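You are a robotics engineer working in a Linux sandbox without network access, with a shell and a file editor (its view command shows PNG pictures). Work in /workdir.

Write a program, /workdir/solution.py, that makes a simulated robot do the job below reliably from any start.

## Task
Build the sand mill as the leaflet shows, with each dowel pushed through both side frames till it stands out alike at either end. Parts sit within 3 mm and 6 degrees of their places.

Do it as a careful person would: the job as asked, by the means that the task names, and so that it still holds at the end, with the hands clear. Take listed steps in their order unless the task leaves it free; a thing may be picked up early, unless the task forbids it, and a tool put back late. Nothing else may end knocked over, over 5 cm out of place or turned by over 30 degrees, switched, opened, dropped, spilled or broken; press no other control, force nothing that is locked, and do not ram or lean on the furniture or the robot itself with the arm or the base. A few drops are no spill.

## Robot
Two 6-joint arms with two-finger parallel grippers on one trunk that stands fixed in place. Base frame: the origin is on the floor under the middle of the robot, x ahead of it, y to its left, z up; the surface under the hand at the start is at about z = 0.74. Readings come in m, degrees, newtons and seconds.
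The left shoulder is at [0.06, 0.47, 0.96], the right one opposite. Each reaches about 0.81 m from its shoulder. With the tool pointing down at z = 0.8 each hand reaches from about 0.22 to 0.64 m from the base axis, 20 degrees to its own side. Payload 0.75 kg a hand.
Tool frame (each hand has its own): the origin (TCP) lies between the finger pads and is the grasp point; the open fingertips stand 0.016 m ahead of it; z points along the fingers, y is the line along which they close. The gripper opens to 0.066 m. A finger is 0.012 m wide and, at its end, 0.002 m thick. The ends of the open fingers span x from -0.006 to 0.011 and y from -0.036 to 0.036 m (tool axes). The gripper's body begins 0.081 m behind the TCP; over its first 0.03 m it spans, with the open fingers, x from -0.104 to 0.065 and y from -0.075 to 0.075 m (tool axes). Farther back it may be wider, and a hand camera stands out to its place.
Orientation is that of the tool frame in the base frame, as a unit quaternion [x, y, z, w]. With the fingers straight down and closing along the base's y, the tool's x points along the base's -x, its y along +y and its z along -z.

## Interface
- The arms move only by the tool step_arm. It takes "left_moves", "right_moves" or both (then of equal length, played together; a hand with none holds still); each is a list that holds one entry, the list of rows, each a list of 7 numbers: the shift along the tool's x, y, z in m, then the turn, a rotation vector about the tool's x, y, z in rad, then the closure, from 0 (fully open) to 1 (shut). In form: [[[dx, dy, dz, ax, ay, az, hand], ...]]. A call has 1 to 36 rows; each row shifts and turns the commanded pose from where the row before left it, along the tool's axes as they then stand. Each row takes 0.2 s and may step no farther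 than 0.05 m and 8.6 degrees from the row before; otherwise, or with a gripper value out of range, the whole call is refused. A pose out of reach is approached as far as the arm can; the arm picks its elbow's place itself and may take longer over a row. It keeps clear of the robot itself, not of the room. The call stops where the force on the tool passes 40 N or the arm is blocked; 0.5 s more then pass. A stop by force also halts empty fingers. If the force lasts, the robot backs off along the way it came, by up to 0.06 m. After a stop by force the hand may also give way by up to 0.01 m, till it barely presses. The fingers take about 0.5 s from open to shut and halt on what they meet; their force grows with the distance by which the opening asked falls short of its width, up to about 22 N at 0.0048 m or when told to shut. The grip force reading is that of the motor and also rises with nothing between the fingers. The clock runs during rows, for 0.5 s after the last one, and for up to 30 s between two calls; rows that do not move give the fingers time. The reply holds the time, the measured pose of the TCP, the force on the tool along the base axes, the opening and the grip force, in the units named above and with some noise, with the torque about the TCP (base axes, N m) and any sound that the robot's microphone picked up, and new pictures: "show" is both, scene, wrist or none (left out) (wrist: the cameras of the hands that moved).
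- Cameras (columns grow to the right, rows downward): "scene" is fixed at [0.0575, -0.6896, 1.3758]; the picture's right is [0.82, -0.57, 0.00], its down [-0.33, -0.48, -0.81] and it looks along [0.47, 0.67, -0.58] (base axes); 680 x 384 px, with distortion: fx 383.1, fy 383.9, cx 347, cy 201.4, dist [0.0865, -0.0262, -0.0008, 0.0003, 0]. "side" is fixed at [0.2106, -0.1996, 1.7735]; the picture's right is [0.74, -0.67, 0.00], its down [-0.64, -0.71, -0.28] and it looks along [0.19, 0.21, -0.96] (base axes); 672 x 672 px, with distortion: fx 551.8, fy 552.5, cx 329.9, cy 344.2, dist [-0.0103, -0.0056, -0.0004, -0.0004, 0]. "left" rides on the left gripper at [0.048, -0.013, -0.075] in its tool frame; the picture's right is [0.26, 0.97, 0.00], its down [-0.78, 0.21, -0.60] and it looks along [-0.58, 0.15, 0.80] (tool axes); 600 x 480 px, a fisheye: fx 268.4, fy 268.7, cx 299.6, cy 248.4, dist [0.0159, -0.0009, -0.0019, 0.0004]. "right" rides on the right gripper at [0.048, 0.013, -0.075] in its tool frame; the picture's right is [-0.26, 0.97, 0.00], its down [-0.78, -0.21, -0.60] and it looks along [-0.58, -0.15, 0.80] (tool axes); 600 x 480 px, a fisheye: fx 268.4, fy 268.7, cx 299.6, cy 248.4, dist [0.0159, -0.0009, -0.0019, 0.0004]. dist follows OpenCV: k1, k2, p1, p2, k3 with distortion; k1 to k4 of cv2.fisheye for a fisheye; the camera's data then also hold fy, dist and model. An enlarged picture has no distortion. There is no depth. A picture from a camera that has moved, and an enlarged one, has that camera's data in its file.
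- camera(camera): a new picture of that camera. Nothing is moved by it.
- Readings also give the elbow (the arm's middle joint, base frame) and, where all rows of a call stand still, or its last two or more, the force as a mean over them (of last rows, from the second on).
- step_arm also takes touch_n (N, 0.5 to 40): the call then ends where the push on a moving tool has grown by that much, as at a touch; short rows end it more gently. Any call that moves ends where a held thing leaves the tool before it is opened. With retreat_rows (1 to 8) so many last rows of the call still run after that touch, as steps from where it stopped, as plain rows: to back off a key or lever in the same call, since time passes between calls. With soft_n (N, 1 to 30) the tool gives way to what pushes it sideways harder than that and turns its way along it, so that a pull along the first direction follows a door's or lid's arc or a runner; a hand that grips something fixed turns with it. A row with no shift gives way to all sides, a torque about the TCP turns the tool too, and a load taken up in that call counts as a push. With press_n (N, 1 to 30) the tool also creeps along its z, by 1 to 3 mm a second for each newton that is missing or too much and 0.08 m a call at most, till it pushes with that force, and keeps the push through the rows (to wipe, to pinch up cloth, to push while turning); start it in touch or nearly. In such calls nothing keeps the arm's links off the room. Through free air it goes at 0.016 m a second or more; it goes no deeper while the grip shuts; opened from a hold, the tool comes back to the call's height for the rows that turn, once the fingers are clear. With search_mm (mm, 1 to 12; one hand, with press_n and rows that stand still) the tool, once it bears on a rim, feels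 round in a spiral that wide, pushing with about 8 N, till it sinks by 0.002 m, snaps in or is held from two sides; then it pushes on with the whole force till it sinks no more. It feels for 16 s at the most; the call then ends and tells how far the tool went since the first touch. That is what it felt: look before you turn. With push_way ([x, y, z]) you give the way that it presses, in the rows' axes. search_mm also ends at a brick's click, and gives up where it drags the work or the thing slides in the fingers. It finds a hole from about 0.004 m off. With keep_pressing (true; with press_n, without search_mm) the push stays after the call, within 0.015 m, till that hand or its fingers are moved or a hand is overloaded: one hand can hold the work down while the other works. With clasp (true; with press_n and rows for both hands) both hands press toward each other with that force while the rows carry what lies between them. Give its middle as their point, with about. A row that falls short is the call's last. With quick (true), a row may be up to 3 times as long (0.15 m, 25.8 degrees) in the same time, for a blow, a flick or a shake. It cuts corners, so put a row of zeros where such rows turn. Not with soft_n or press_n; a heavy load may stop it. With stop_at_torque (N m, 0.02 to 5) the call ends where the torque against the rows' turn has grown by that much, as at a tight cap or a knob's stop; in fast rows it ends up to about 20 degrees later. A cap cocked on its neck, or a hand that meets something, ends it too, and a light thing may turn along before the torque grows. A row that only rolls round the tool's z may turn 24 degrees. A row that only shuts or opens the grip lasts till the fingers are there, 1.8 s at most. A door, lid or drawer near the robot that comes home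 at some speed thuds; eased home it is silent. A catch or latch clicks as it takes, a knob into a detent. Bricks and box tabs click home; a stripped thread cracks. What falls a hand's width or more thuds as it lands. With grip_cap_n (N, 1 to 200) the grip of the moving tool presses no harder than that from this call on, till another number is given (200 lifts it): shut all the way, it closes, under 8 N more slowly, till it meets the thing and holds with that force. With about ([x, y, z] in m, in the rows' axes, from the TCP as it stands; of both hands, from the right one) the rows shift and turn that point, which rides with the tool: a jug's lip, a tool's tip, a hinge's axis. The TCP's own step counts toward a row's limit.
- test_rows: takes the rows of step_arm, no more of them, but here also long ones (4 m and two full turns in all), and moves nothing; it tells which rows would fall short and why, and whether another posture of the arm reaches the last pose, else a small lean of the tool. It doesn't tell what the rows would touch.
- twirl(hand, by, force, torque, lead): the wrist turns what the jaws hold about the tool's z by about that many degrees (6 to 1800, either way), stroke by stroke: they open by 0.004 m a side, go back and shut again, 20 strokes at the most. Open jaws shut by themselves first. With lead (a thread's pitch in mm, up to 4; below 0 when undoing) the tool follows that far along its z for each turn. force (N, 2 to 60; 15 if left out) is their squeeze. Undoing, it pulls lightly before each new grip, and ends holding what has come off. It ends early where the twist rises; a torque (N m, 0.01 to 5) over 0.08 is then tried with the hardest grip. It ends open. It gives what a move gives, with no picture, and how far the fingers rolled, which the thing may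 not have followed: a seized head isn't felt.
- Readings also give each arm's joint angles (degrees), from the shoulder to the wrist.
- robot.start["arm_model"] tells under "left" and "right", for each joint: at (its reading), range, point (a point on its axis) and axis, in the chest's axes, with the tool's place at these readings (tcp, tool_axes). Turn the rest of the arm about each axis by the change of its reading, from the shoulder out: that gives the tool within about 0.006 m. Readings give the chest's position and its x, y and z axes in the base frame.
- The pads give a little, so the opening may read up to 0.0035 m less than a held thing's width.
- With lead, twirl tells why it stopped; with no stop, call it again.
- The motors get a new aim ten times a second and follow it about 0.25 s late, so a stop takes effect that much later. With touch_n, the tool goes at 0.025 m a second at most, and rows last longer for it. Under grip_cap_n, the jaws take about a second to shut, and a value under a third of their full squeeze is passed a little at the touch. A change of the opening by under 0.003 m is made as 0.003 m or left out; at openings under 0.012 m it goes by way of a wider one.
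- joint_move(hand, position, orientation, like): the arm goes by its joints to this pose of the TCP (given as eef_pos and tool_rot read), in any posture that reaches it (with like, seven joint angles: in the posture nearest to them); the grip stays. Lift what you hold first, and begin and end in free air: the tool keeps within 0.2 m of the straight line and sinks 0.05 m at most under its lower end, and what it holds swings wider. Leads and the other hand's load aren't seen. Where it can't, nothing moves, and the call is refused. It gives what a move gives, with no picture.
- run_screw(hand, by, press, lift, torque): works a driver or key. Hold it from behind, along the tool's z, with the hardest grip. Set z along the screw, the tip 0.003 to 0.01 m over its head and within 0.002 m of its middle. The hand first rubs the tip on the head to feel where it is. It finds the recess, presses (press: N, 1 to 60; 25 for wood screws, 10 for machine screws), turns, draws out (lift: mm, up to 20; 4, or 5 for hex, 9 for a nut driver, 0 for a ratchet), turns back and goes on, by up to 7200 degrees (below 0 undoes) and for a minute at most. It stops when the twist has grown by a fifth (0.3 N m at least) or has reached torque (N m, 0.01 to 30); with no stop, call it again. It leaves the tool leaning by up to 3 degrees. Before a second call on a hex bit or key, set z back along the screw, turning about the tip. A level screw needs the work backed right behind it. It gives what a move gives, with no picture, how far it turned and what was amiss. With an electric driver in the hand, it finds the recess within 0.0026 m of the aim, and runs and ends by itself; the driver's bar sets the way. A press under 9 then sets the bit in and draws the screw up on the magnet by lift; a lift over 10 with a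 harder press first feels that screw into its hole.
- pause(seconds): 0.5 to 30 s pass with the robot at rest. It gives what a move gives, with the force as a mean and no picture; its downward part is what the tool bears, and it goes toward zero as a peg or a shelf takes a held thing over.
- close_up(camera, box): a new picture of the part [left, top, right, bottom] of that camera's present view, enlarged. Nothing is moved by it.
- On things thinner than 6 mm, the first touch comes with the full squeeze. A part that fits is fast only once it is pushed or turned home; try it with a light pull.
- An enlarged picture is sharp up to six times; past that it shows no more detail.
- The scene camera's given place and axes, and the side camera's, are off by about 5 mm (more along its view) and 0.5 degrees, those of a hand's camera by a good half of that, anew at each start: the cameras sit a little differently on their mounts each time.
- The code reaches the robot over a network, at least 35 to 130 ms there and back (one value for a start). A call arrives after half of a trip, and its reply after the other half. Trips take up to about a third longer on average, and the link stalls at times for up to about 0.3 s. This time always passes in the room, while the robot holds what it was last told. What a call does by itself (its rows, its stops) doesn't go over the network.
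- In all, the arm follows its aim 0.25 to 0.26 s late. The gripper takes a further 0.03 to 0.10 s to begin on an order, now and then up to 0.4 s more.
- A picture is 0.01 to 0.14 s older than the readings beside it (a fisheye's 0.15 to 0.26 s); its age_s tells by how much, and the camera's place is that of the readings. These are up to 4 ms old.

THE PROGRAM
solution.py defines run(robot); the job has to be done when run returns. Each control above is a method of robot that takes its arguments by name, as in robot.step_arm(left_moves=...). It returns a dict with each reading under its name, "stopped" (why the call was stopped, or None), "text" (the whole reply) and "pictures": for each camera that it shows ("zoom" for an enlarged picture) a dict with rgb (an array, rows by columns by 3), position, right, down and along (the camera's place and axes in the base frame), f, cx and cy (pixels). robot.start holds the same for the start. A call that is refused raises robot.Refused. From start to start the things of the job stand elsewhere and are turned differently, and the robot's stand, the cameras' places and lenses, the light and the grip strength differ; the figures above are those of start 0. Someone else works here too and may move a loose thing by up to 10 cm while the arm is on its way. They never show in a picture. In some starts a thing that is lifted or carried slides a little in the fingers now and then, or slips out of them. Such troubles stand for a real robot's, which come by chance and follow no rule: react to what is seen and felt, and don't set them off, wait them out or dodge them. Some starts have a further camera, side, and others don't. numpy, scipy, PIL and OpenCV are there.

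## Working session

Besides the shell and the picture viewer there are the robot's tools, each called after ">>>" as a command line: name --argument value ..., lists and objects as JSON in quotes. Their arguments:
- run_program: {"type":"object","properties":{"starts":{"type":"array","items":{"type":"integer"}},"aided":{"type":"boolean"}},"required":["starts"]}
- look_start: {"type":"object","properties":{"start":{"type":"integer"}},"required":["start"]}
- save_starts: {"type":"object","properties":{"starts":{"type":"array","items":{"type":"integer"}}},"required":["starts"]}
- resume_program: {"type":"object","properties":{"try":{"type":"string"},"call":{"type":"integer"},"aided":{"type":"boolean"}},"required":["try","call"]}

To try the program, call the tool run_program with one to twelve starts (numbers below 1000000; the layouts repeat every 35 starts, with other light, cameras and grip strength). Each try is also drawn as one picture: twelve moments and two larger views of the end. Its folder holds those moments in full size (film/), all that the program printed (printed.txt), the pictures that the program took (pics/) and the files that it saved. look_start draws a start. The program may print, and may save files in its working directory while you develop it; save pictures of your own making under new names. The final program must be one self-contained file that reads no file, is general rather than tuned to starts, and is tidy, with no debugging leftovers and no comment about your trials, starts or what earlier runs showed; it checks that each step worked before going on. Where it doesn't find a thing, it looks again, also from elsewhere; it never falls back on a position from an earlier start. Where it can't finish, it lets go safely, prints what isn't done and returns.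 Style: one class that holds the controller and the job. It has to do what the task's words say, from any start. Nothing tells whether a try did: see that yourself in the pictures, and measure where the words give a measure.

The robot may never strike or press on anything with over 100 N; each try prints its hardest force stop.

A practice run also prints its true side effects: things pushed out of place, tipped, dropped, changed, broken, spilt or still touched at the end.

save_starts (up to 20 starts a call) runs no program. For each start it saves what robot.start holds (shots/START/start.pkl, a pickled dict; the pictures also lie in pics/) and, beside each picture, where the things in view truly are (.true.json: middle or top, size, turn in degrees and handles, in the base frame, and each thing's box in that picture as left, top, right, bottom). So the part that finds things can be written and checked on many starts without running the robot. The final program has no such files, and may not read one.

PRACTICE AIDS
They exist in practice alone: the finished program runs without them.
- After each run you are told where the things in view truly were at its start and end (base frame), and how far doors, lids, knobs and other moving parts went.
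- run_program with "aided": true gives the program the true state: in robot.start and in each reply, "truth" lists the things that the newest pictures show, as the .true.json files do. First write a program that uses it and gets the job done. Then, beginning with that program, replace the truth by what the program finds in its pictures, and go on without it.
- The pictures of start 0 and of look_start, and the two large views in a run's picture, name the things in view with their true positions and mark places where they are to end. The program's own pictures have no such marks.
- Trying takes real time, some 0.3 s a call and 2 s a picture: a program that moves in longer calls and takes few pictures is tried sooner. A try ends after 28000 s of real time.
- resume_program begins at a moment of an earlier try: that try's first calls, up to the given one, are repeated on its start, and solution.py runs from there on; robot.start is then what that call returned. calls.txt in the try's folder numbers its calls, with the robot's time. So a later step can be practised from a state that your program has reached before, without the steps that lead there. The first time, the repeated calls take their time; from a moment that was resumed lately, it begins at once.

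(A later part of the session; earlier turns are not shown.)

```bash
cd /workdir && cat src/a_head.py src/b_shapes.py src/c_vision.py
```

```text
"""Builds the sand mill with two arms and their hand cameras.

Pictures are matched against models of the parts. One Kalman filter keeps the poses of all parts
together with the errors of both arms, so that each picture also calibrates the arm that took it.
"""
import cv2
import numpy as np
from scipy.spatial import ConvexHull
from scipy.spatial.transform import Rotation

cv2.setNumThreads(1)
MM = 1e-3
DEG = np.pi / 180
X, Y, Z = np.eye(3)


# ---------------------------------------------------------------- rigid motions
# Poses are 4 x 4 matrices; most of these functions also take stacks of them.

def spin(axis, angle):
    """The turn about axis 0, 1 or 2."""
    turn = np.zeros(np.shape(angle) + (3, 3))
    a, b = (axis + 1) % 3, (axis + 2) % 3
    turn[..., axis, axis] = 1
    turn[..., a, a] = turn[..., b, b] = np.cos(angle)
    turn[..., b, a] = np.sin(angle)
    turn[..., a, b] = -turn[..., b, a]
    return turn


def pose(place=(0, 0, 0), turn=np.eye(3)):
    T = np.zeros(np.broadcast_shapes(np.shape(place)[:-1], turn.shape[:-2]) + (4, 4))
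    T[..., :3, :3], T[..., :3, 3], T[..., 3, 3] = turn, place, 1
    return T


def shift(x=0, y=0, z=0):
    """A pure shift, given in millimetres."""
    return pose(np.stack(np.broadcast_arrays(x, y, z), -1) * MM)


def about(axis, degrees):
    return pose(turn=spin(axis, np.asarray(degrees) * DEG))


def inv(T):
    back = np.swapaxes(T[..., :3, :3], -1, -2)
    return pose(-(back @ T[..., :3, 3:])[..., 0], back)


def apply(T, points):
    moved = np.asarray(points) @ np.swapaxes(T[..., :3, :3], -1, -2)
    return moved + (T[..., :3, 3] if np.ndim(points) == 1 else T[..., None, :3, 3])


def exp(step):
    """The pose of a six-vector of shift and rotation vector."""
    return pose(step[..., :3], Rotation.from_rotvec(step[..., 3:]).as_matrix())


def log(T):
    return np.concatenate([T[..., :3, 3], Rotation.from_matrix(T[..., :3, :3]).as_rotvec()], -1)


def adjoint(T):
    """Maps a small motion given in T's own axes to the axes that T is given in."""
    A = np.zeros((6, 6))
    A[:3, :3] = A[3:, 3:] = T[:3, :3]
    A[:3, 3:] = np.cross(T[:3, 3], T[:3, :3].T).T
    return A


def norm(v):
    return np.sqrt(np.einsum("...i,...i", v, v))


def unit(v):
    return v / np.maximum(norm(v), 1e-12)[..., None]


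def spread(mm, degrees):
    """A six-by-six covariance from deviations of place and turn (one value or three each)."""
    return np.diag(np.r_[np.broadcast_to(mm, 3) * MM, np.broadcast_to(degrees, 3) * DEG] ** 2)


# ---------------------------------------------------------------- shapes of the parts
# Drawn in millimetres. A shape has samples of its edges (place, direction, and for each of the
# two faces that meet there its normal, width and material), cones for outlines that depend on
# the view, and convex solids for hiding and for clearance.

TABLE, TEAL, WOOD, BROWN, BLUE, YELLOW, RED, ORANGE, GREEN, WHITE, BEECH, DARK = range(12)
UPRIGHT = about(0, 90)


def edge_rows(points, along, face_a, face_b):
    columns = [points, along]
    for normal, width, material in (face_a, face_b):
        columns += [normal, [width], [material]]
    return np.hstack([np.broadcast_to(c, (len(points), np.shape(c)[-1])) for c in columns])


def straight_edge(a, b, face_a, face_b, gap=3.0):
    a, b = np.array(a, float), np.array(b, float)
    count = max(1, round(np.linalg.norm(b - a) / gap))
    share = (np.arange(count)[:, None] + 1) / (count + 1)
    return edge_rows(a + share * (b - a), unit(b - a), face_a, face_b)


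def round_edge(centre, radius, face_a, face_b, count=24):
    """A circle about z; each face's normal is given as (outward, upward)."""
    angle = (np.arange(count) + 0.5) * 2 * np.pi / count
    out = np.c_[np.cos(angle), np.sin(angle), 0 * angle]
    faces = [(unit(out * n[0] + Z * n[1]), w, m) for n, w, m in (face_a, face_b)]
    return edge_rows(centre + radius * out, np.cross(Z, out), *faces)


def cut_edges(path, levels, depth, face, side, width=10, gap=3.0):
    """Edges of a flat part along a path that has the material on its left; levels: (z, facing)."""
    rows = []
    for a, b in zip(path, path[1:]):
        out = unit(np.array([b[1] - a[1], a[0] - b[0], 0.0]))
        for z, facing in levels:
            rows.append(straight_edge((*a, z), (*b, z), (Z * facing, width, face), (out, depth, side), gap))
    return rows


def outline(x0, x1, y0, y1, radius=0):
    if not radius:
        return [(x0, y0), (x1, y0), (x1, y1), (x0, y1), (x0, y0)]
    corners = [(x1 - radius, y0 + radius), (x1 - radius, y1 - radius),
               (x0 + radius, y1 - radius), (x0 + radius, y0 + radius)]
    path = [(x + radius * np.cos(a), y + radius * np.sin(a))
            for k, (x, y) in enumerate(corners) for a in (90 * k + np.arange(-90, 1, 30)) * DEG]
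    return path + path[:1]


def window(x0, x1, y0, y1):
    return outline(x0, x1, y0, y1)[::-1]


def block(x0, x1, y0, y1, z0, z1):
    return np.array([(x, y, z) for x in (x0, x1) for y in (y0, y1) for z in (z0, z1)], float)


def turned(*profile, sides=12):
    return np.array([(r * np.cos(a), r * np.sin(a), z)
                     for r, z in profile for a in np.arange(sides) * 2 * np.pi / sides])


def solid(corners):
    """A convex body in metres, as its corners, its planes and a ball around it."""
    planes = np.unique(ConvexHull(corners).equations.round(7), axis=0)
    middle = (corners.min(0) + corners.max(0)) / 2
    return {"corners": corners, "planes": planes, "middle": middle,
            "radius": np.linalg.norm(corners - middle, axis=1).max()}


def shape(rows, solids, cones=(), stand=np.eye(4), bulk=None, rounded=False):
    """Bulk is what others have to keep clear of: one box or cylinder around each of these bodies."""
    edges = np.vstack(rows) if rows else np.zeros((0, 16))
    for first in (0, 3, 6, 11):
        edges[:, first:first + 3] = edges[:, first:first + 3] @ stand[:3, :3].T
    edges[:, [0, 1, 2, 9, 14]] *= MM
    middles, sizes, points = [], [], []
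    for corners in bulk or solids:
        middle, half = (corners.max(0) + corners.min(0)) / 2, np.ptp(corners, axis=0) / 2
        grid = np.stack(np.meshgrid(*[np.linspace(-1, 1, 2 + int(h / 11)) for h in half]), -1).reshape(-1, 3)
        grid = grid[np.abs(grid).max(1) == 1]
        if rounded:
            grid[:, :2] = unit(grid[:, :2]) * np.abs(grid[:, :2]).max(1, keepdims=True)
        middles.append(middle)
        sizes.append([*half, half[0] * rounded])
        points.append(middle + grid * half)
    return {"edges": edges, "cones": cones, "stand": stand, "solids": [solid(apply(stand, s) * MM) for s in solids],
            "boxes": stand @ pose(np.array(middles) * MM), "sizes": np.array(sizes) * MM,
            "points": apply(stand, np.vstack(points) * MM)}


def base_shape():
    rim = outline(-102, 102, -56, 56, 10)
    rows = cut_edges(rim, [(0, 1)], 18, TEAL, BROWN, gap=5) + cut_edges(rim, [(-18, -1)], 18, WOOD, BROWN, gap=10)
    rows += cut_edges(window(-54.6, 54.6, -19.6, 19.6), [(0, 1)], 12, TEAL, BROWN, gap=4)
    for x in (-74, 74):
        for y in (-25, 25):
            rows += cut_edges(window(x - 12.2, x + 12.2, y - 3.2, y + 3.2), [(0, 1)], 6, TEAL, BROWN)
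    walls = [(-100, 100, 19.6, 55), (-100, 100, -55, -19.6), (54.6, 101, -50, 50), (-101, -54.6, -50, 50)]
    return shape(rows, [block(*w, -18, 0) for w in walls] + [block(-55, 55, -20, 20, -18, -12)])


def tray_shape():
    rim = outline(-54, 54, -19, 19)
    rows = cut_edges(rim, [(27, 1)], 27, WHITE, WHITE, width=2.5) + cut_edges(rim, [(0, -1)], 27, WHITE, WHITE)
    rows += cut_edges(window(-51.5, 51.5, -16.5, 16.5), [(27, 1)], 24, WHITE, WHITE, width=2.5, gap=5)
    rows += [straight_edge((x, y, 0), (x, y, 27), (X * np.sign(x), 30, WHITE), (Y * np.sign(y), 30, WHITE))
             for x, y in rim[:4]]
    walls = [(-54, 54, 16.5, 19), (-54, 54, -19, -16.5), (51.5, 54, -19, 19), (-54, -51.5, -19, 19)]
    return shape(rows, [block(*w, 0, 27) for w in walls] + [block(-54, 54, -19, 19, 0, 2.5)])


def frame_shape():
    paths = [[(-86, 161), (-86, 140), (-90, 140), (-90, 0), (-86, 0), (-86, -6)],
             [(-62, -6), (-62, 0), (62, 0), (62, -6)],
             [(86, -6), (86, 0), (90, 0), (90, 140), (86, 140), (86, 161)],
             [(62, 161), (62, 140), (58, 140), (58, 67), (0, 67), (0, 107), (-58, 107),
              (-58, 140), (-62, 140), (-62, 161)],
             window(-58, 58, 16, 36), window(-58, -13, 49, 77)]
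    rows = [r for path in paths for r in cut_edges(path, [(3, 1), (-3, -1)], 6, WOOD, BROWN, gap=4)]
    solids = [block(-58, 58, 0, 16, -3, 3), block(-58, 58, 36, 49, -3, 3), block(-13, 58, 49, 67, -3, 3),
              block(-13, 0, 67, 77, -3, 3), block(-58, 0, 77, 107, -3, 3)]
    for x, height in HOLES.values():
        rows += [round_edge((x, height, 3 * s), 5.3, ((0, s), 6, WOOD), ((-1, 0), 6, BROWN), 16) for s in (1, -1)]
    for x in (-74, 74):
        solids += [block(x - 16, x + 16, 0, 140, -3, 3),
                   np.vstack([block(x - 12, x + 12, -6, 161, -3, 3), block(x - 9, x + 9, -11, 167, -1, 1)])]
        for end, up in ((167, 1), (-11, -1)):
            rows += [straight_edge((x - 9, end, s), (x + 9, end, s), (unit(Z * 3 * s + Y * up), 6, WOOD),
                                   (Y * up, 2, WOOD)) for s in (1, -1)]
    return shape(rows, solids, stand=UPRIGHT)


def deck_shape():
    pad = outline(54, 94, -36, 36, 6)
    half = [(54, -27)] + pad[12:16] + pad[:12] + [(54, 27), (-54, 27)]
    rows = []
    for s in (1, -1):
        path = [(s * x, s * y) for x, y in half]
        rows += cut_edges(path, [(6, 1)], 6, BLUE, BROWN, gap=4) + cut_edges(path, [(0, -1)], 6, WOOD, BROWN, gap=8)
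        for y in (-25, 25):
            rows += cut_edges(window(74 * s - 12.3, 74 * s + 12.3, y - 3.3, y + 3.3), [(6, 1)], 6, BLUE, BROWN, 7)
    rows.append(round_edge((-14, 0, 6), 17.3, ((0, 1), 9, BLUE), ((-1, 0), 6, BROWN), 32))
    return shape(rows, [block(-55, 55, -27, 27, 0, 6), block(55, 93, -35, 35, 0, 6), block(-93, -55, -35, 35, 0, 6)])


def turned_shape(profile, rims, material, solids, stand=np.eye(4), rows=(), bulk=None):
    """A part turned about z. The profile (radius, height) runs up its outside and down its inside."""
    faces = [((z1 - z0, r0 - r1), np.hypot(r1 - r0, z1 - z0), material)
             for (r0, z0), (r1, z1) in zip(profile, profile[1:])]
    rows = list(rows) + [round_edge((0, 0, profile[k][1]), profile[k][0], faces[k - 1], faces[k],
                                    max(16, int(1.6 * profile[k][0]))) for k in rims]
    cones = [(*a, *b, material) for a, b in zip(profile, profile[1:]) if b[1] > a[1] + 2]
    return shape(rows, solids, cones, stand, bulk, rounded=True)


def dowel_shape():
    profile = [(0, -48), (3.5, -48), (5, -44), (5, 44), (3.5, 48), (0, 48)]
    return turned_shape(profile, (1, 4), BEECH, [turned(*profile[1:5], sides=8)], UPRIGHT)


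def hopper_shape():
    profile = [(0, 0), (15, 0), (17, 3), (17, 12), (19, 12), (27, 30), (27, 44), (24, 44), (24, 30)]
    return turned_shape(profile, (1, 6, 7), ORANGE, [turned(*profile[1:4]), turned(*profile[4:7], sides=16)])


def sieve_shape():
    profile = [(0, 0), (21.5, 0), (23.5, 3), (23.5, 7), (27, 7), (27, 21), (24, 21), (24, 9)]
    return turned_shape(profile, (1, 4, 5, 6), GREEN, [turned(*profile[1:4]), turned(*profile[4:6], sides=16)])


def wheel_shape(colour):
    rows, solids = [], [turned((9, -20), (9, 20), sides=8)]
    for k in range(8):
        out, across = spin(2, 45 * k * DEG)[:, :2].T
        for s in (1, -1):
            flank, tip = (across * s, 15, colour), (out, 2, colour)
            rows.append(straight_edge(27 * out + s * across - 15 * Z, 27 * out + s * across + 15 * Z, flank, tip, 4))
            rows += [straight_edge(13 * out + s * across + 15 * e * Z, 27 * out + s * across + 15 * e * Z,
                                   flank, (e * Z, 2, colour), 4) for e in (1, -1)]
        solids.append(block(0, 27, -1, 1, -15, 15) @ spin(2, 45 * k * DEG).T)
    profile = [(5.5, -18), (7, -20), (9, -20), (9, 20), (7, 20), (5.5, 18)]
    wheel = turned_shape(profile, (1, 2, 3, 4), colour, solids, UPRIGHT, rows, [solids[0], turned((28, -17), (28, 17))])
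    wheel["cones"] = ()
    return wheel


def board_shape(length, width, thick, radius, height, side=BROWN):
    rim = outline(-length / 2, length / 2, -width / 2, width / 2, radius)
    rows = cut_edges(rim, [(thick, 1), (0, -1)], thick, WOOD, side, gap=6)
    return shape(rows, [block(1 - length / 2, length / 2 - 1, 1 - width / 2, width / 2 - 1, 0, height)])


HOLES = {"low axle": (25, 55), "high axle": (-25, 95), "low pin": (74, 152), "high pin": (-74, 152)}
SHAPES = {"base": base_shape(), "tray": tray_shape(), "frame": frame_shape(), "deck": deck_shape(),
          "dowel": dowel_shape(), "hopper": hopper_shape(), "sieve": sieve_shape(),
          "yellow": wheel_shape(YELLOW), "red": wheel_shape(RED), "rack": board_shape(196, 96, 18, 8, 18),
          "cradle": board_shape(160, 60, 4, 5, 4)}


# ---------------------------------------------------------------- pictures

# Each material's colour beside the table's: log(red / green), log(blue / green), log(brightness);
# first the mean, then the deviation.
COLOURS = np.array([
    [0.00, 0.00, -0.10, 0.06, 0.06, 0.35],
    [-0.55, -0.22, -0.20, 0.25, 0.10, 0.35],
    [0.28, -0.55, -0.05, 0.09, 0.16, 0.50],
    [0.42, -0.28, -0.85, 0.16, 0.15, 0.50],
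    [-0.22, 0.48, -0.45, 0.20, 0.18, 0.35],
    [0.35, -1.35, -0.20, 0.12, 0.55, 0.45],
    [1.05, -0.05, -0.60, 0.45, 0.20, 0.45],
    [0.72, -0.95, -0.25, 0.25, 0.45, 0.45],
    [-0.65, -0.80, -0.70, 0.35, 0.30, 0.45],
    [0.12, -0.20, 0.10, 0.06, 0.07, 0.35],
    [0.42, -0.68, -0.15, 0.10, 0.18, 0.40],
    [0.12, -0.15, -1.10, 0.10, 0.10, 0.50]])


def tones(rgb):
    """The three colour measures of each pixel."""
    level = np.log(cv2.GaussianBlur(rgb.astype(np.float32), (0, 0), 0.6) + 10)
    return cv2.transform(level, np.float32([[1, -1, 0], [0, -1, 1], [0.3, 0.5, 0.2]]))


def likeness(tone, material):
    """From 0 to 1: how well these colours suit the material."""
    model = COLOURS[material].astype(np.float32)
    off = (tone - model[..., :3]) / model[..., 3:]
    return 1 / (1 + np.einsum("...i,...i", off, off) / 8) ** 2


def project(picture, points):
    """Pixels of points that are given in the camera's axes."""
    x, y, z = np.moveaxis(points, -1, 0)
    k = picture.get("dist")
    if picture.get("model") == "fisheye":
        side = np.maximum(np.hypot(x, y), 1e-9)
        angle = np.arctan2(side, z)
        scale = angle * np.polyval([*k[::-1], 1], angle ** 2) / side
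        x, y = x * scale, y * scale
    else:
        x, y = x / np.maximum(z, 1e-3), y / np.maximum(z, 1e-3)
        if k is not None:
            r2 = np.minimum(x * x + y * y, 2)
            scale = np.polyval([k[4], k[1], k[0], 1], r2)
            x, y = (x * scale + 2 * k[2] * x * y + k[3] * (r2 + 2 * x * x),
                    y * scale + 2 * k[3] * x * y + k[2] * (r2 + 2 * y * y))
    return np.stack([x * picture["f"] + picture["cx"], y * picture.get("fy", picture["f"]) + picture["cy"]], -1)


def rays(picture, pixels):
    """Unit directions, in the camera's axes, through these pixels."""
    flat = (np.asarray(pixels, float) - [picture["cx"], picture["cy"]]) / [picture["f"], picture.get("fy", picture["f"])]
    k = picture.get("dist")
    if picture.get("model") == "fisheye":
        angle = seen = np.linalg.norm(flat, axis=-1, keepdims=True)
        for _ in range(3):
            angle = seen / np.polyval([*k[::-1], 1], angle ** 2)
        return np.concatenate([unit(flat) * np.sin(angle), np.cos(angle)], -1)
    true = flat
    for _ in range(0 if k is None else 4):
        true = flat / np.polyval([k[4], k[1], k[0], 1], (true ** 2).sum(-1, keepdims=True))
    return unit(np.concatenate([true, np.ones_like(true[..., :1])], -1))


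def in_view(picture, points, border=4):
    pixels = project(picture, points)
    size = np.array(picture["rgb"].shape[1::-1])
    ahead = points[..., 2] > 0.4 * np.linalg.norm(points, axis=-1)
    return ahead & (pixels >= border).all(-1) & (pixels < size - border).all(-1)


def hidden(points, bodies):
    """Which points (camera's axes) lie behind one of the bodies: (solids, pose, margin)."""
    behind = np.zeros(len(points), bool)
    ways = unit(points)
    for solids, T, margin in bodies:
        eye = -T[:3, 3] @ T[:3, :3]
        for body in solids:
            middle = apply(T, body["middle"])
            along = ways @ middle
            near = np.flatnonzero((middle @ middle - along ** 2 < (body["radius"] + max(margin, 0)) ** 2) & ~behind)
            if not len(near):
                continue
            normals = body["planes"][:, :3]
            rate = points[near] @ T[:3, :3] @ normals.T
            cross = (margin - body["planes"][:, 3] - normals @ eye) / np.where(rate == 0, 1e-12, rate)
            enter = np.where(rate < 0, cross, 0).max(1)
            leave = np.where(rate >= 0, cross, 1).min(1)
            behind[near] = enter < np.minimum(leave, 1)
    return behind


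def cone_edges(form, eye):
    """Edge samples along the outlines that a turned part shows to an eye (in the part's axes)."""
    stand = form["stand"][:3, :3]
    eye = eye @ stand / MM
    rows = [form["edges"]]
    for r0, z0, r1, z1, material in form["cones"]:
        slope = (r1 - r0) / (z1 - z0)
        cosine = (r0 + slope * (eye[2] - z0)) / max(np.hypot(eye[0], eye[1]), 1e-6)
        for s in (1, -1) if abs(cosine) < 0.98 else ():
            out, across = spin(2, np.arctan2(eye[1], eye[0]) + s * np.arccos(cosine))[:, :2].T
            normal = unit(out - slope * Z)
            front, back = (stand @ (normal - 0.2 * s * across), 6 * r0 * MM, material), (
                stand @ (normal + 0.2 * s * across), 0, material)
            line = straight_edge(stand @ (r0 * out + z0 * Z), stand @ (r1 * out + z1 * Z), front, back, 2)
            line[:, :3] *= MM
            rows.append(line)
    return np.vstack(rows)


def marks(picture, form, T, bodies, most=500):
    """The edge samples that a part at pose T (camera's axes) shows in a picture."""
    eye = -T[:3, 3] @ T[:3, :3]
    edges = cone_edges(form, eye)
    sight = eye - edges[:, :3]
    faces = edges[:, 6:].reshape(-1, 2, 5)
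    across = unit(np.cross(edges[:, 3:6], sight))
    facing = np.einsum("ijk,ik->ij", faces[..., :3], sight) > 0
    inward = unit(np.einsum("ijk,ijk->ij", faces[..., :3], faces[:, ::-1, :3])[..., None] * faces[..., :3]
                  - faces[:, ::-1, :3])
    reach = np.einsum("ijk,ik->ij", inward, across) * faces[..., 3]
    width = np.abs(reach) * facing * picture["f"] / np.linalg.norm(sight, axis=1)[:, None]
    points = apply(T, edges[:, :3])
    keep = np.flatnonzero((width.max(1) > 2) & in_view(picture, points))
    keep = keep[~hidden(points[keep], [(form["solids"], T, -0.3 * MM), *bodies])]
    if len(keep) < 8:
        return None
    keep = keep[np.linspace(0, len(keep) - 1, min(most, len(keep))).astype(int)]
    edges, faces, points, width = edges[keep], faces[keep], points[keep], width[keep]
    index, first = np.arange(len(keep)), width.argmax(1)
    pixel = project(picture, points)
    rate = np.stack([project(picture, points + 1e-5 * axis) - pixel for axis in T[:3, :3].T], -1) / 1e-5
    along = unit(np.einsum("ijk,ik->ij", rate, edges[:, 3:6]))
    normal = np.c_[along[:, 1], -along[:, 0]]
    push = np.einsum("ij,ijk->ik", normal, rate)
    away = -np.sign(np.einsum("ij,ij->i", push, inward[keep, first]))[:, None]
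    push, other = push * away, width[index, 1 - first]
    return {"point": edges[:, :3], "pixel": pixel, "normal": normal * away,
            "rate": np.c_[push, np.cross(edges[:, :3], push)],
            "inner": faces[index, first, 4].astype(int),
            "outer": np.where(other > 3, faces[index, 1 - first, 4], -1).astype(int),
            "weight": np.where((other > 0.5) & (other < 2.5), 0.4, 1.0)}


def edge_scores(picture, seen, reach):
    """Across each edge sample, pixel by pixel: how much it looks like that edge, and the exact offset."""
    normal = seen["normal"]
    steps = np.arange(-reach - 3, reach + 4)[None, :, None]
    line = seen["pixel"][:, None] + steps * normal[:, None]
    tone = sum(cv2.remap(picture["tone"], (line + k * (normal[:, ::-1] * [1, -1])[:, None]).astype(np.float32),
                         None, cv2.INTER_LINEAR, borderMode=cv2.BORDER_REPLICATE) for k in (-1.5, 0, 1.5)) / 3
    level = np.exp(tone @ np.float32([[0.7, -0.3, -0.3], [-0.2, -0.2, 0.8], [1, 1, 1]]))
    change = np.linalg.norm(level[:, 2:] - level[:, :-2], axis=2)
    before, here, after = change[:, 1:-3], change[:, 2:-2], change[:, 3:-1]
    peak = (here >= before) & (here > after)
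    offset = np.arange(-reach, reach + 1) + peak * (after - before) / np.maximum(2 * (2 * here - before - after), 1e-6)
    row, at = np.nonzero(peak & (here > 0.02))
    inner = likeness((tone[row, at + 1] + tone[row, at]) / 2, seen["inner"][row])
    outside = (tone[row, at + 5] + tone[row, at + 6]) / 2
    outer = np.where(seen["outer"][row] >= 0, likeness(outside, seen["outer"][row]), 0.6)
    contrast = (here[row, at] / np.linalg.norm(level[row, at + 3], axis=1)) ** 2
    score = np.zeros(here.shape, np.float32)
    score[row, at] = contrast / (contrast + 0.06 ** 2) * np.minimum(2 * inner, 1) * np.minimum(0.15 + 1.7 * outer, 1)
    return score, offset


def soften(score, width):
    """Lets each peak reach sideways, falling off over about that many pixels."""
    soft = score.copy()
    for k in range(1, min(int(2 * width) + 1, score.shape[1])):
        fall = np.float32(np.exp(-0.5 * (k / width) ** 2))
        np.maximum(soft[:, k:], score[:, :-k] * fall, out=soft[:, k:])
        np.maximum(soft[:, :-k], score[:, k:] * fall, out=soft[:, :-k])
    return soft


def best_step(seen, score, root, dice):
    """The small motion, drawn from the spread root @ root.T, that lays most samples on edges."""
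    reach = score.shape[1] // 2
    rate = (seen["rate"] @ root).astype(np.float32)
    rows = np.arange(len(rate)) * score.shape[1]
    mean, scatter = np.zeros(6), 1.3 * np.eye(6)
    for count in (900, 400, 300, 300):
        tries = mean + dice.standard_normal((count, 6)) @ scatter.T
        tries[0] = mean
        width = np.clip(0.2 * np.linalg.norm(rate @ scatter, axis=1).mean(), 1.0, 6.0)
        at = np.clip(np.rint(tries.astype(np.float32) @ rate.T) + reach, 0, 2 * reach).astype(np.int32)
        merit = soften(score, width).ravel()[at + rows].mean(1) - 0.002 * (tries ** 2).sum(1)
        elite = tries[np.argsort(-merit)[:16]]
        mean = elite[0]
        scatter = np.linalg.cholesky(0.5 * np.cov(elite.T) + 0.04 * scatter @ scatter.T)
    return root @ mean


def fit(picture, form, T, doubt, bodies=(), rounds=3):
    """Lays a part onto a picture, from a guess T (camera's axes) with covariance doubt (part's axes).

    Gives the pose, the share of edge samples that were found, their number, and what the edges alone
    say about a small motion from that pose (information matrix and vector)."""
    dice = np.random.default_rng(0)
    guess, prior = T, np.linalg.inv(doubt)
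    root = np.linalg.cholesky(doubt)
    for turn in range(rounds):
        seen = marks(picture, form, T, bodies, 250 if turn < rounds - 1 else 600)
        if seen is None:
            return None
        sway = np.linalg.norm(seen["rate"] @ root, axis=1)
        reach = int(np.clip(3 * np.percentile(sway, 80) + 3, 5, 110))
        score, offset = edge_scores(picture, seen, reach)
        step = best_step(seen, score, root, dice) if reach > 6 else np.zeros(6)
        rate, index, drift = seen["rate"], np.arange(len(score)), log(inv(guess) @ T)
        for width in (2.5, 1.8, 1.3, 1.0, 0.8, 0.7):
            miss = offset - (rate @ step)[:, None]
            pull = score * np.exp(-0.5 * np.minimum((miss / width) ** 2, 50))
            at = pull.argmax(1)
            weight = pull[index, at] * seen["weight"]
            weight = weight / (0.5 ** 2 * max(1, weight.sum() / 40))
            matrix, vector = (rate.T * weight) @ rate, (rate.T * weight) @ offset[index, at]
            step = np.linalg.solve(matrix + prior, vector - prior @ drift)
        T = T @ exp(step)
        root = np.linalg.cholesky(np.linalg.inv(prior + matrix * 0.003 * 20 ** turn))
    found = score[index, at] * (np.abs(offset[index, at] - rate @ step) < 1.2)
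    return {"pose": T, "share": np.average(found, weights=seen["weight"]), "count": len(found),
            "matrix": matrix, "vector": vector - matrix @ step, "seen": seen, "found": found,
            "miss": offset[index, at] - rate @ step}
```

```bash
cd /workdir && cat src/d_arm.py src/e_core.py dev/x_survey.py dev/build.py dev/lib.py
```

```text
# ---------------------------------------------------------------- the arms

HANDS = ("left", "right")
OTHER = {"left": "right", "right": "left"}
SIDE = {"left": 1, "right": -1}
JOINT_SIGNS = {"left": np.array([-1, 1, 1, -1, 1, -1]), "right": np.ones(6)}
# The range that is used: inside the stops, and clear of a straight elbow and a straight wrist.
JOINT_LOW = np.array([-170, -99, 22, -170, 15, -170]) * DEG
JOINT_HIGH = np.array([170, 66, 170, 170, 121, 170]) * DEG
UPPER_ARM, FOREARM, HAND = np.array([0.05955, 0, 0.3]), 0.3, 0.1997
FULL_OPENING = 66


def chain(q):
    """Each joint's axes, the elbow, the wrist and the tool's pose, all seen from the shoulder."""
    turns = [spin(2, q[..., 0])]
    for joint, axis in enumerate((1, 1, 2, 1, 2), 1):
        turns.append(turns[-1] @ spin(axis, q[..., joint]))
    elbow = turns[1] @ UPPER_ARM
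    wrist = elbow + FOREARM * turns[2][..., 2]
    return turns, elbow, wrist, pose(wrist + HAND * turns[5][..., 2], turns[5])


def forward(q):
    return chain(q)[3]


def jacobian(q):
    """How the tool moves, in its own axes, with each joint."""
    turns, elbow, wrist, T = chain(q)
    axes = np.array([turn[:, axis] for turn, axis in zip(turns, (2, 1, 1, 2, 1, 2))])
    levers = T[:3, 3] - np.array([0 * elbow, 0 * elbow, elbow, wrist, wrist, wrist])
    return np.c_[np.cross(axes, levers) @ T[:3, :3], axes @ T[:3, :3]].T


def backward(T):
    """The posture for a pose of the tool; not a number where the arm is too short."""
    wrist = T[..., :3, 3] - HAND * T[..., :3, 2]
    upper, kink = norm(UPPER_ARM), np.arctan2(UPPER_ARM[0], UPPER_ARM[2])
    cosine = (norm(wrist) ** 2 - upper ** 2 - FOREARM ** 2) / (2 * upper * FOREARM)
    bend = np.arccos(np.where(np.abs(cosine) < 1, cosine, np.nan))
    waist = np.arctan2(wrist[..., 1], wrist[..., 0])
    shoulder = (np.arctan2(norm(wrist[..., :2]), wrist[..., 2]) - kink
                - np.arctan2(FOREARM * np.sin(bend), upper + FOREARM * np.cos(bend)))
    M = spin(1, -shoulder - bend - kink) @ spin(2, -waist) @ T[..., :3, :3]
    return np.stack([waist, shoulder, bend + kink, np.arctan2(M[..., 1, 2], M[..., 0, 2]),
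                     np.arccos(np.clip(M[..., 2, 2], -1, 1)), np.arctan2(M[..., 2, 1], -M[..., 2, 0])], -1)


def strain(q):
    """A cost that grows toward the ends of the joints' range; infinite beyond them."""
    room = np.nan_to_num(np.minimum(q - JOINT_LOW, JOINT_HIGH - q), nan=-1)
    near = np.maximum(1 - room / (np.array([20, 12, 25, 25, 20, 25]) * DEG), 0)
    return np.where(room.min(-1) < 0, np.inf, (near ** 2).sum(-1))


def servo_slack(q):
    """How far each soft joint sags from its aim, and how far its friction lets it trail."""
    turns, elbow, wrist, T = chain(q)
    weights = ((elbow / 2, 7.8, 2), ((elbow + wrist) / 2, 6.9, 4), (0.55 * wrist + 0.45 * T[..., :3, 3], 7.8, 6))
    torque = np.zeros(q.shape)
    for joint, (axis, pivot) in enumerate(((1, 0), (1, elbow), (2, wrist), (1, wrist)), 1):
        for place, weight, joints in weights:
            if joint < joints:
                torque[..., joint] -= weight * np.cross(turns[joint][..., axis], place - pivot)[..., 2]
    return (torque * [0, 0.165, 0.143, 0.5, 0.5, 0] * DEG,
            (np.abs(torque) * [0, 0.12, 0.115, 0, 0, 0] + [0.14, 0.03, 0.03, 0.15, 0.2, 0.1]) * DEG)


def finger_section(depth):
    """Across a finger, that many millimetres behind its tip: x from and to, y from and to."""
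    half, middle = np.interp(depth, (0, 66, 74), (5.5, 27.5, 19)), np.interp(depth, (0, 66), (3.5, 0.5))
    return middle - half, middle + half, 0.1 * min(depth, 66), np.interp(depth, (0, 49, 66), (2, 23.6, 25.5))


def finger_balls():
    balls = []
    for depth in (1.5, 5, 10, 16, 24, 34, 46, 60, 76):
        x0, x1, y0, y1 = finger_section(depth)
        radius = (y1 - y0) / 2
        count = 1 + int(np.ceil((x1 - x0 - 2 * radius) / (radius + 4)))
        balls += [(x, y0 + radius, 16 - depth, radius) for x in np.linspace(x0 + radius, x1 - radius, count)]
    return np.array(balls)


def finger_shape(sign):
    depths = (0, 20, 49, 66, 88)
    return shape([], [np.vstack([block(*finger_section(d), 16 - d, 16 - d) for d in ends]) * [1, sign, 1]
                      for ends in zip(depths, depths[1:])])


def palm_shape(sign):
    return shape([], [block(-20, 20, -75, 75, -100, -73), block(47, 66, -10 - 13 * sign, 10 - 13 * sign, -95, -75),
                      block(-104, -55, -21, 21, -133, -90), block(-55, 0, -15, 15, -135, -105),
                      block(-30, 30, -32, 32, -220, -100)])


FINGER_BALLS = finger_balls()
FINGERS = {sign: finger_shape(sign) for sign in (1, -1)}
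PALMS = {hand: palm_shape(SIDE[hand]) for hand in HANDS}
LINK = shape([], [block(-30, 45, -35, 35, -20, 300)])


def hand_balls(hand, opening):
    """Balls (x, y, z, radius; tool axes, metres) that fill the gripper, opened that many millimetres."""
    finger = FINGER_BALLS + [0, opening / 2, 0, 0]
    palm = [(x, y, -87, 16) for x in (-7, 7) for y in np.linspace(-62, 62, 7)]
    palm += [(x, y, z, 14) for x in (-91, -68) for y in (-9, 9) for z in (-103, -120)]
    palm += [(56, -13 * SIDE[hand], -85, 16), (33, 0, -88, 9), (-40, 0, -122, 17)]
    palm += [(0, 0, z, 36) for z in (-128, -165, -200)]
    return np.vstack([finger, finger * [1, -1, 1, 1], palm]) * MM


def box_gaps(points, boxes):
    """The distance of each point from the nearest of the boxes (negative inside)."""
    poses, sizes = boxes
    flat = points.reshape(-1, 3).astype(np.float32)
    low, high = flat.min(0), flat.max(0)
    reach = (np.abs(poses[:, :3, :3]) @ sizes[:, :3, None])[..., 0] + 0.08
    near = ((poses[:, :3, 3] + reach > low) & (poses[:, :3, 3] - reach < high)).all(1)
    gaps = np.full(len(flat), 0.08, np.float32)
    for back, (a, b, c, radius) in zip(inv(poses[near]).astype(np.float32), sizes[near].astype(np.float32)):
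        x, y, z = np.abs(back[:3, :3] @ flat.T + back[:3, 3:])
        x, y, z = x - (a - radius), y - (b - radius), z - c
        side = np.hypot(np.maximum(x, 0), np.maximum(y, 0)) + np.minimum(np.maximum(x, y), 0) - radius
        np.minimum(gaps, np.hypot(np.maximum(side, 0), np.maximum(z, 0)) + np.minimum(np.maximum(side, z), 0), gaps)
    return gaps.reshape(points.shape[:-1])


def pace(path, speed=1.0):
    """The running length of a path of postures, in rows at that share of the full speed."""
    T = forward(path)
    steps = np.maximum(norm(np.diff(T[:, :3, 3], axis=0)) / 0.036, np.abs(np.diff(path, axis=0)).max(1) / (8 * DEG))
    steps = np.maximum(steps, norm(log(inv(T[:-1]) @ T[1:])[:, 3:]) / (7 * DEG))
    return np.r_[0, np.cumsum(steps)] / speed


def resample(path, lengths, at):
    return np.stack([np.interp(at, lengths, joint) for joint in path.T], -1)


def between(a, b, count):
    return a + np.linspace(0, 1, count)[:, None] * (b - a)


def straight(A, B, count):
    """Poses along the straight line from A to B."""
    share = np.linspace(0, 1, count)[:, None]
    turn = Rotation.from_rotvec(share * log(inv(A) @ B)[3:]).as_matrix()
    return pose(A[:3, 3] + share * (B - A)[:3, 3], A[:3, :3] @ turn)


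def pointing(azimuth, tilt, roll):
    """The tool leaning from straight down toward an azimuth; at roll 0 its camera is on the upper side."""
    return about(2, azimuth) @ about(1, -np.asarray(tilt)) @ about(0, 180) @ about(2, roll)


# ---------------------------------------------------------------- the controller and the job

TABLE_TOP = 0.74


class Setback(Exception):
    """A step didn't go as planned."""


class SandMill:
    def __init__(self, robot):
        self.robot = robot
        self.dice = np.random.default_rng(0)
        self.parent, self.local, self.block, self.kind = {}, {}, {}, {}
        self.cover = np.zeros((0, 0))
        self.q, self.opening, self.offsets = {}, {}, {}
        self.aim, self.closure, self.resting = {}, {}, {}
        self.extra_sag = {hand: np.zeros(6) for hand in HANDS}
        self.extra_band = {hand: np.zeros(6) for hand in HANDS}
        self.lens, self.table_tone = {}, {}
        start = robot.start
        for hand in HANDS:
            picture = start["pictures"][hand]
            axes = Rotation.from_matrix(np.array([picture[k] for k in ("right", "down", "along")]).T).as_matrix()
            shoulder = np.add(start["chest position"], start["arm_model"][hand]["point"][1])
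            self.lens[hand], self.offsets[hand] = picture, np.zeros(6)
            self.add(hand + " stand", None, pose(shoulder), spread(4, 0.4))
            self.add(hand + " arm", hand + " stand", np.eye(4), np.diag(([0.5, 0.5, 0.5, 2, 1.5, 2] * np.array(DEG)) ** 2))
            self.add(hand, hand + " arm", np.eye(4), spread(0.35, 0.1))
            self.lens[hand] = dict(picture, shoulder=shoulder)
            self.q[hand] = self.posture(start, hand)
            mount = inv(pose(shoulder) @ forward(self.q[hand])) @ pose(picture["position"], axes)
            self.add(hand + " camera", hand, mount, spread((2.5, 2.5, 3.5), 0.35))
            self.aim[hand], self.closure[hand], self.resting[hand] = None, 0.0, True
        self.take(start)

    # ------------------------------------------------------------ what is known
    # Stands, arms, hands, cameras and parts form a tree of poses. Each has six numbers in the filter:
    # a small motion in its own axes or, for an arm, the errors of its six joints.

    def add(self, name, parent, T, doubt, kind=None):
        if name not in self.block:
            self.block[name] = slice(len(self.cover), len(self.cover) + 6)
            self.cover = np.pad(self.cover, (0, 6))
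        block = self.block[name]
        self.cover[block], self.cover[:, block] = 0, 0
        self.cover[block, block] = doubt
        self.parent[name], self.local[name] = parent, T
        if kind:
            self.kind[name] = kind

    def place(self, name):
        return np.eye(4) if name is None else self.place(self.parent[name]) @ self.local[name]

    def rates(self, name, seen_from=None):
        """How the pose of one thing, seen from another, changes with the numbers in the filter."""
        if name is None:
            return np.zeros((6, len(self.cover)))
        rates = adjoint(inv(self.local[name])) @ self.rates(self.parent[name])
        rates[:, self.block[name]] = jacobian(self.q[name[:-4]]) if name.endswith(" arm") else np.eye(6)
        if seen_from:
            rates -= adjoint(inv(self.place(name)) @ self.place(seen_from)) @ self.rates(seen_from)
        return rates

    def doubt(self, name, seen_from=None):
        rates = self.rates(name, seen_from)
        return rates @ self.cover @ rates.T

    def loosen(self, name, doubt):
        self.cover[self.block[name], self.block[name]] += doubt

    def learn(self, rates, matrix, vector):
        """Takes in a measurement, given as an information matrix and vector."""
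        across = self.cover @ rates.T
        gain = across @ np.linalg.inv(np.eye(len(rates)) + matrix @ rates @ across)
        self.cover = self.cover - gain @ matrix @ across.T
        self.cover = (self.cover + self.cover.T) / 2
        change = gain @ vector
        for name, block in self.block.items():
            if name.endswith(" arm"):
                self.offsets[name[:-4]] += change[block]
                self.local[name] = forward(self.q[name[:-4]] + self.offsets[name[:-4]])
            else:
                self.local[name] = self.local[name] @ exp(change[block])

    def attach(self, name, parent):
        """From now on the part moves with that parent."""
        change = np.eye(len(self.cover))
        change[self.block[name]] = self.rates(name, parent)
        self.local[name], self.parent[name] = inv(self.place(parent)) @ self.place(name), parent
        self.cover = change @ self.cover @ change.T

    def held(self, hand):
        return next((name for name in self.kind if self.parent[name] == hand), None)

    def carried_by(self, name, carrier):
        return name is not None and (name == carrier or self.carried_by(self.parent[name], carrier))

    def posture(self, reply, hand):
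        """The joint angles, made finer with the reading of the tool's pose."""
        q = np.delete(reply[hand + "_joint angles"], 2) * JOINT_SIGNS[hand] * DEG
        read = pose(reply[hand + "_eef_pos"] - self.lens[hand]["shoulder"],
                    Rotation.from_quat(reply[hand + "_tool_rot"]).as_matrix())
        rates = jacobian(q)
        weighted = rates.T @ np.linalg.inv(spread(0.1, 0.04))
        return q + np.linalg.solve(weighted @ rates + np.eye(6) / (0.035 * DEG) ** 2,
                                   weighted @ log(inv(forward(q)) @ read))

    def take(self, reply):
        """Takes in the readings. What is left of an arm's error fades as the arm moves on."""
        self.reply = reply
        for hand in HANDS:
            q, block = self.posture(reply, hand), self.block[hand]
            keep = np.exp(-np.abs(q - self.q[hand]).sum() / 0.8)
            self.cover[block] *= keep
            self.cover[:, block] *= keep
            self.loosen(hand, (1 - keep ** 2) * spread(0.35, 0.1) + spread(0.05, 0.015))
            self.local[hand] = exp(keep * log(self.local[hand]))
            self.local[hand + " arm"] = forward(q + self.offsets[hand])
            self.q[hand], self.opening[hand] = q, reply[hand + "_opening"] / MM

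    def joints(self, hand, T):
        """The joint readings at which the tool truly has that pose."""
        return backward(inv(self.place(hand + " stand")) @ T @ inv(self.local[hand])) - self.offsets[hand]

    def tool(self, hand, q):
        return self.place(hand + " stand") @ forward(q + self.offsets[hand]) @ self.local[hand]

    # ------------------------------------------------------------ moving the arms

    def aims(self, hand, path, way):
        """The poses to ask for, so that the soft joints come to these postures going that way."""
        sag, band = servo_slack(path)
        return forward(path - sag + self.extra_sag[hand] + way * (band + self.extra_band[hand]))

    def anchor(self, hand):
        """Sets the commanded pose anew where it isn't known, at the place where the arm is."""
        aim = self.aims(hand, self.q[hand], 0)
        self.take(self.robot.joint_move(hand=hand, position=(aim[:3, 3] + self.lens[hand]["shoulder"]).tolist(),
                                        orientation=Rotation.from_matrix(aim[:3, :3]).as_quat().tolist()))
        self.aim[hand], self.resting[hand] = aim, True

    def send(self, aims, **options):
        """Plays poses for one or both hands. An arm that has none is asked to stay where it is."""
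        count = max(len(poses) for poses in aims.values())
        moves = {}
        for hand in HANDS:
            if hand not in aims and self.resting[hand]:
                continue
            if self.aim[hand] is None:
                self.anchor(hand)
            poses = aims[hand] if hand in aims else self.aims(hand, self.q[hand][None], 0)
            poses = np.concatenate([self.aim[hand][None], poses, np.repeat(poses[-1:], count - len(poses), 0)])
            moves[hand + "_moves"] = [np.c_[log(inv(poses[:-1]) @ poses[1:]), [self.closure[hand]] * count].tolist()]
            self.aim[hand], self.resting[hand] = poses[-1], hand not in aims
        self.take(self.robot.step_arm(**moves, **options))
        if self.reply["stopped"]:
            self.aim = dict.fromkeys(HANDS)
            self.resting = dict.fromkeys(HANDS, True)
            raise Setback(f"the arm stopped: {self.reply['stopped']}")

    def follow(self, hand, path, speed=1.0, beyond=0, **options):
        """Runs from the present posture along a path of postures, starting and ending softly."""
        path = np.vstack([self.q[hand], path])
        lengths = pace(path, speed)
        if lengths[-1] > 30:
            path = resample(path, lengths, np.linspace(0, lengths[-1], 81))
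            self.follow(hand, path[1:41], speed, **options)
            return self.follow(hand, path[41:], speed, beyond, **options)
        ramp = 1 + int(np.ceil(min(2.5, np.sqrt(lengths[-1]))))
        rate = np.convolve(np.ones(int(np.ceil(lengths[-1] + 1e-6))), np.ones(ramp))
        rows = resample(path, lengths, np.r_[0, np.cumsum(rate)] / rate.sum() * lengths[-1])
        way = np.clip(np.diff(rows, axis=0) * (rate.sum() / rate)[:, None] / (0.08 * DEG), -1, 1)
        self.send({hand: self.aims(hand, rows[1:] + beyond, way)[[*range(len(way)), -1]]}, **options)
        return way[-1]

    def line(self, hand, T, speed=1.0, **options):
        path = self.joints(hand, straight(self.place(hand), T, 12))
        if not np.isfinite(path).all() or np.abs(np.diff(path, axis=0)).max() > 25 * DEG:
            raise Setback("a straight move leads out of reach")
        return self.follow(hand, path[1:], speed, **options)

    def trim(self, hand, T, speed=0.3):
        """A short move through free air, which also tells how the joints trail their aims."""
        way = self.line(hand, T, speed)
        miss = np.clip(self.joints(hand, T) - self.q[hand], -0.5 * DEG, 0.5 * DEG) * (np.abs(way) > 0.9)
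        self.extra_sag[hand] += 0.35 * miss
        self.extra_band[hand] = np.clip(self.extra_band[hand] + 0.2 * miss * way, -0.1 * DEG, 0.3 * DEG)

    def set_opening(self, hand, opening, rows=2):
        self.closure[hand] = float(np.clip(1 - opening / FULL_OPENING, 0, 1))
        self.send({hand: np.repeat(self.aims(hand, self.q[hand][None], 0), rows, 0)})
        self.resting[hand] = True
def run(robot):
    import pickle
    m=SandMill(robot);L=[];T0=robot.start['truth']
    def go(h,T):
        q=m.joints(h,T);assert np.isfinite(strain(q)),np.degrees(q)
        m.follow(h,between(m.q[h],q,20)[1:])
    def snap(h):
        p=dict(robot.camera(camera=h)['pictures'][h]);p.update(hand=h,q=dict(m.q),opening=dict(m.opening));L.append(p)
    for h in HANDS:
        T=m.place(h).copy();T[2,3]=max(T[2,3],1.06);m.line(h,T)
    park={h:pose((.25,.52*SIDE[h],1.12))@pointing(0,20,180) for h in HANDS}
    go('right',park['right'])
    for h in HANDS:
        s=SIDE[h]
        for (x,y,z),(az,tilt,roll) in(((.36,.06,1.08),(0,12,180)),((.36,.06,1.10),(0,42,180)),((.38,.36,1.10),(-10,42,180)),((.36,.36,1.08),(-10,12,180))):
            go(h,pose((x,y*s,z))@pointing(az*s,tilt,roll));snap(h)
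        go(h,park[h])
    errs=[]
    h='right';T=pose((.4,-.3,1.0))@pointing(30,10,150);go(h,T)
    for k in range(10):
        G=T@exp(m.dice.normal(0,1,6)*np.r_[[.002]*3,[.01]*3]);m.trim(h,G);errs.append(log(inv(G)@m.place(h))/np.r_[[MM]*3,[DEG]*3])
    print(np.round(np.sqrt(np.mean(np.square(errs[3:]),0)),2),np.round(m.extra_sag[h]/DEG,2),np.round(m.extra_band[h]/DEG,2))
    start={k:v for k,v in robot.start.items()};start['pictures']={h:start['pictures'][h] for h in HANDS}
    pickle.dump(dict(start=start,pics=L,truth=T0+m.reply['truth']),open('log.pkl','wb'))
"""build.py [extra dev file]: concatenates src/*.py (and an experiment that overrides run) into solution.py"""
import sys,glob
s=''.join(open(f).read() for f in sorted(glob.glob('/workdir/src/*.py')))
for f in sys.argv[1:]: s+='\n\n'+open(f).read()
open('/workdir/solution.py','w').write(s)
compile(s,'solution.py','exec');print(len(s.splitlines()),'lines')
import sys,glob,pickle,time
sys.path.insert(0,'/workdir/dev');sys.path.insert(0,'/workdir')
for _f in sorted(glob.glob('/workdir/src/*.py')): exec(compile(open(_f).read(),_f,'exec'))
np.set_printoptions(precision=4,suppress=True,linewidth=200)
from mont import mont
def cam_T(p): return pose(p['position'],Rotation.from_matrix(np.array([p['right'],p['down'],p['along']]).T).as_matrix())
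def mmdeg(T): return np.round(log(T)/np.r_[[MM]*3,[DEG]*3],2)
def draw(pic,items,scale=2,crop=True):
    im=cv2.resize(pic['rgb'][:,:,::-1],None,fx=scale,fy=scale,interpolation=cv2.INTER_CUBIC);al=[]
    for sh,T,hide in items:
        m=marks(pic,sh,T,hide,10000)
        if m is None: continue
        for u,n in zip(m['pixel'],m['normal']):
            c=(u+.5)*scale-.5;t=np.array([-n[1],n[0]])*2
            cv2.line(im,tuple(((c-t)*16).astype(int)),tuple(((c+t)*16).astype(int)),(255,0,255),1,cv2.LINE_AA,4);al.append(c)
    if crop and al:
        a=np.maximum(np.min(al,0)-30,0).astype(int);b=(np.max(al,0)+30).astype(int);im=im[a[1]:b[1],a[0]:b[0]]
    return im
```

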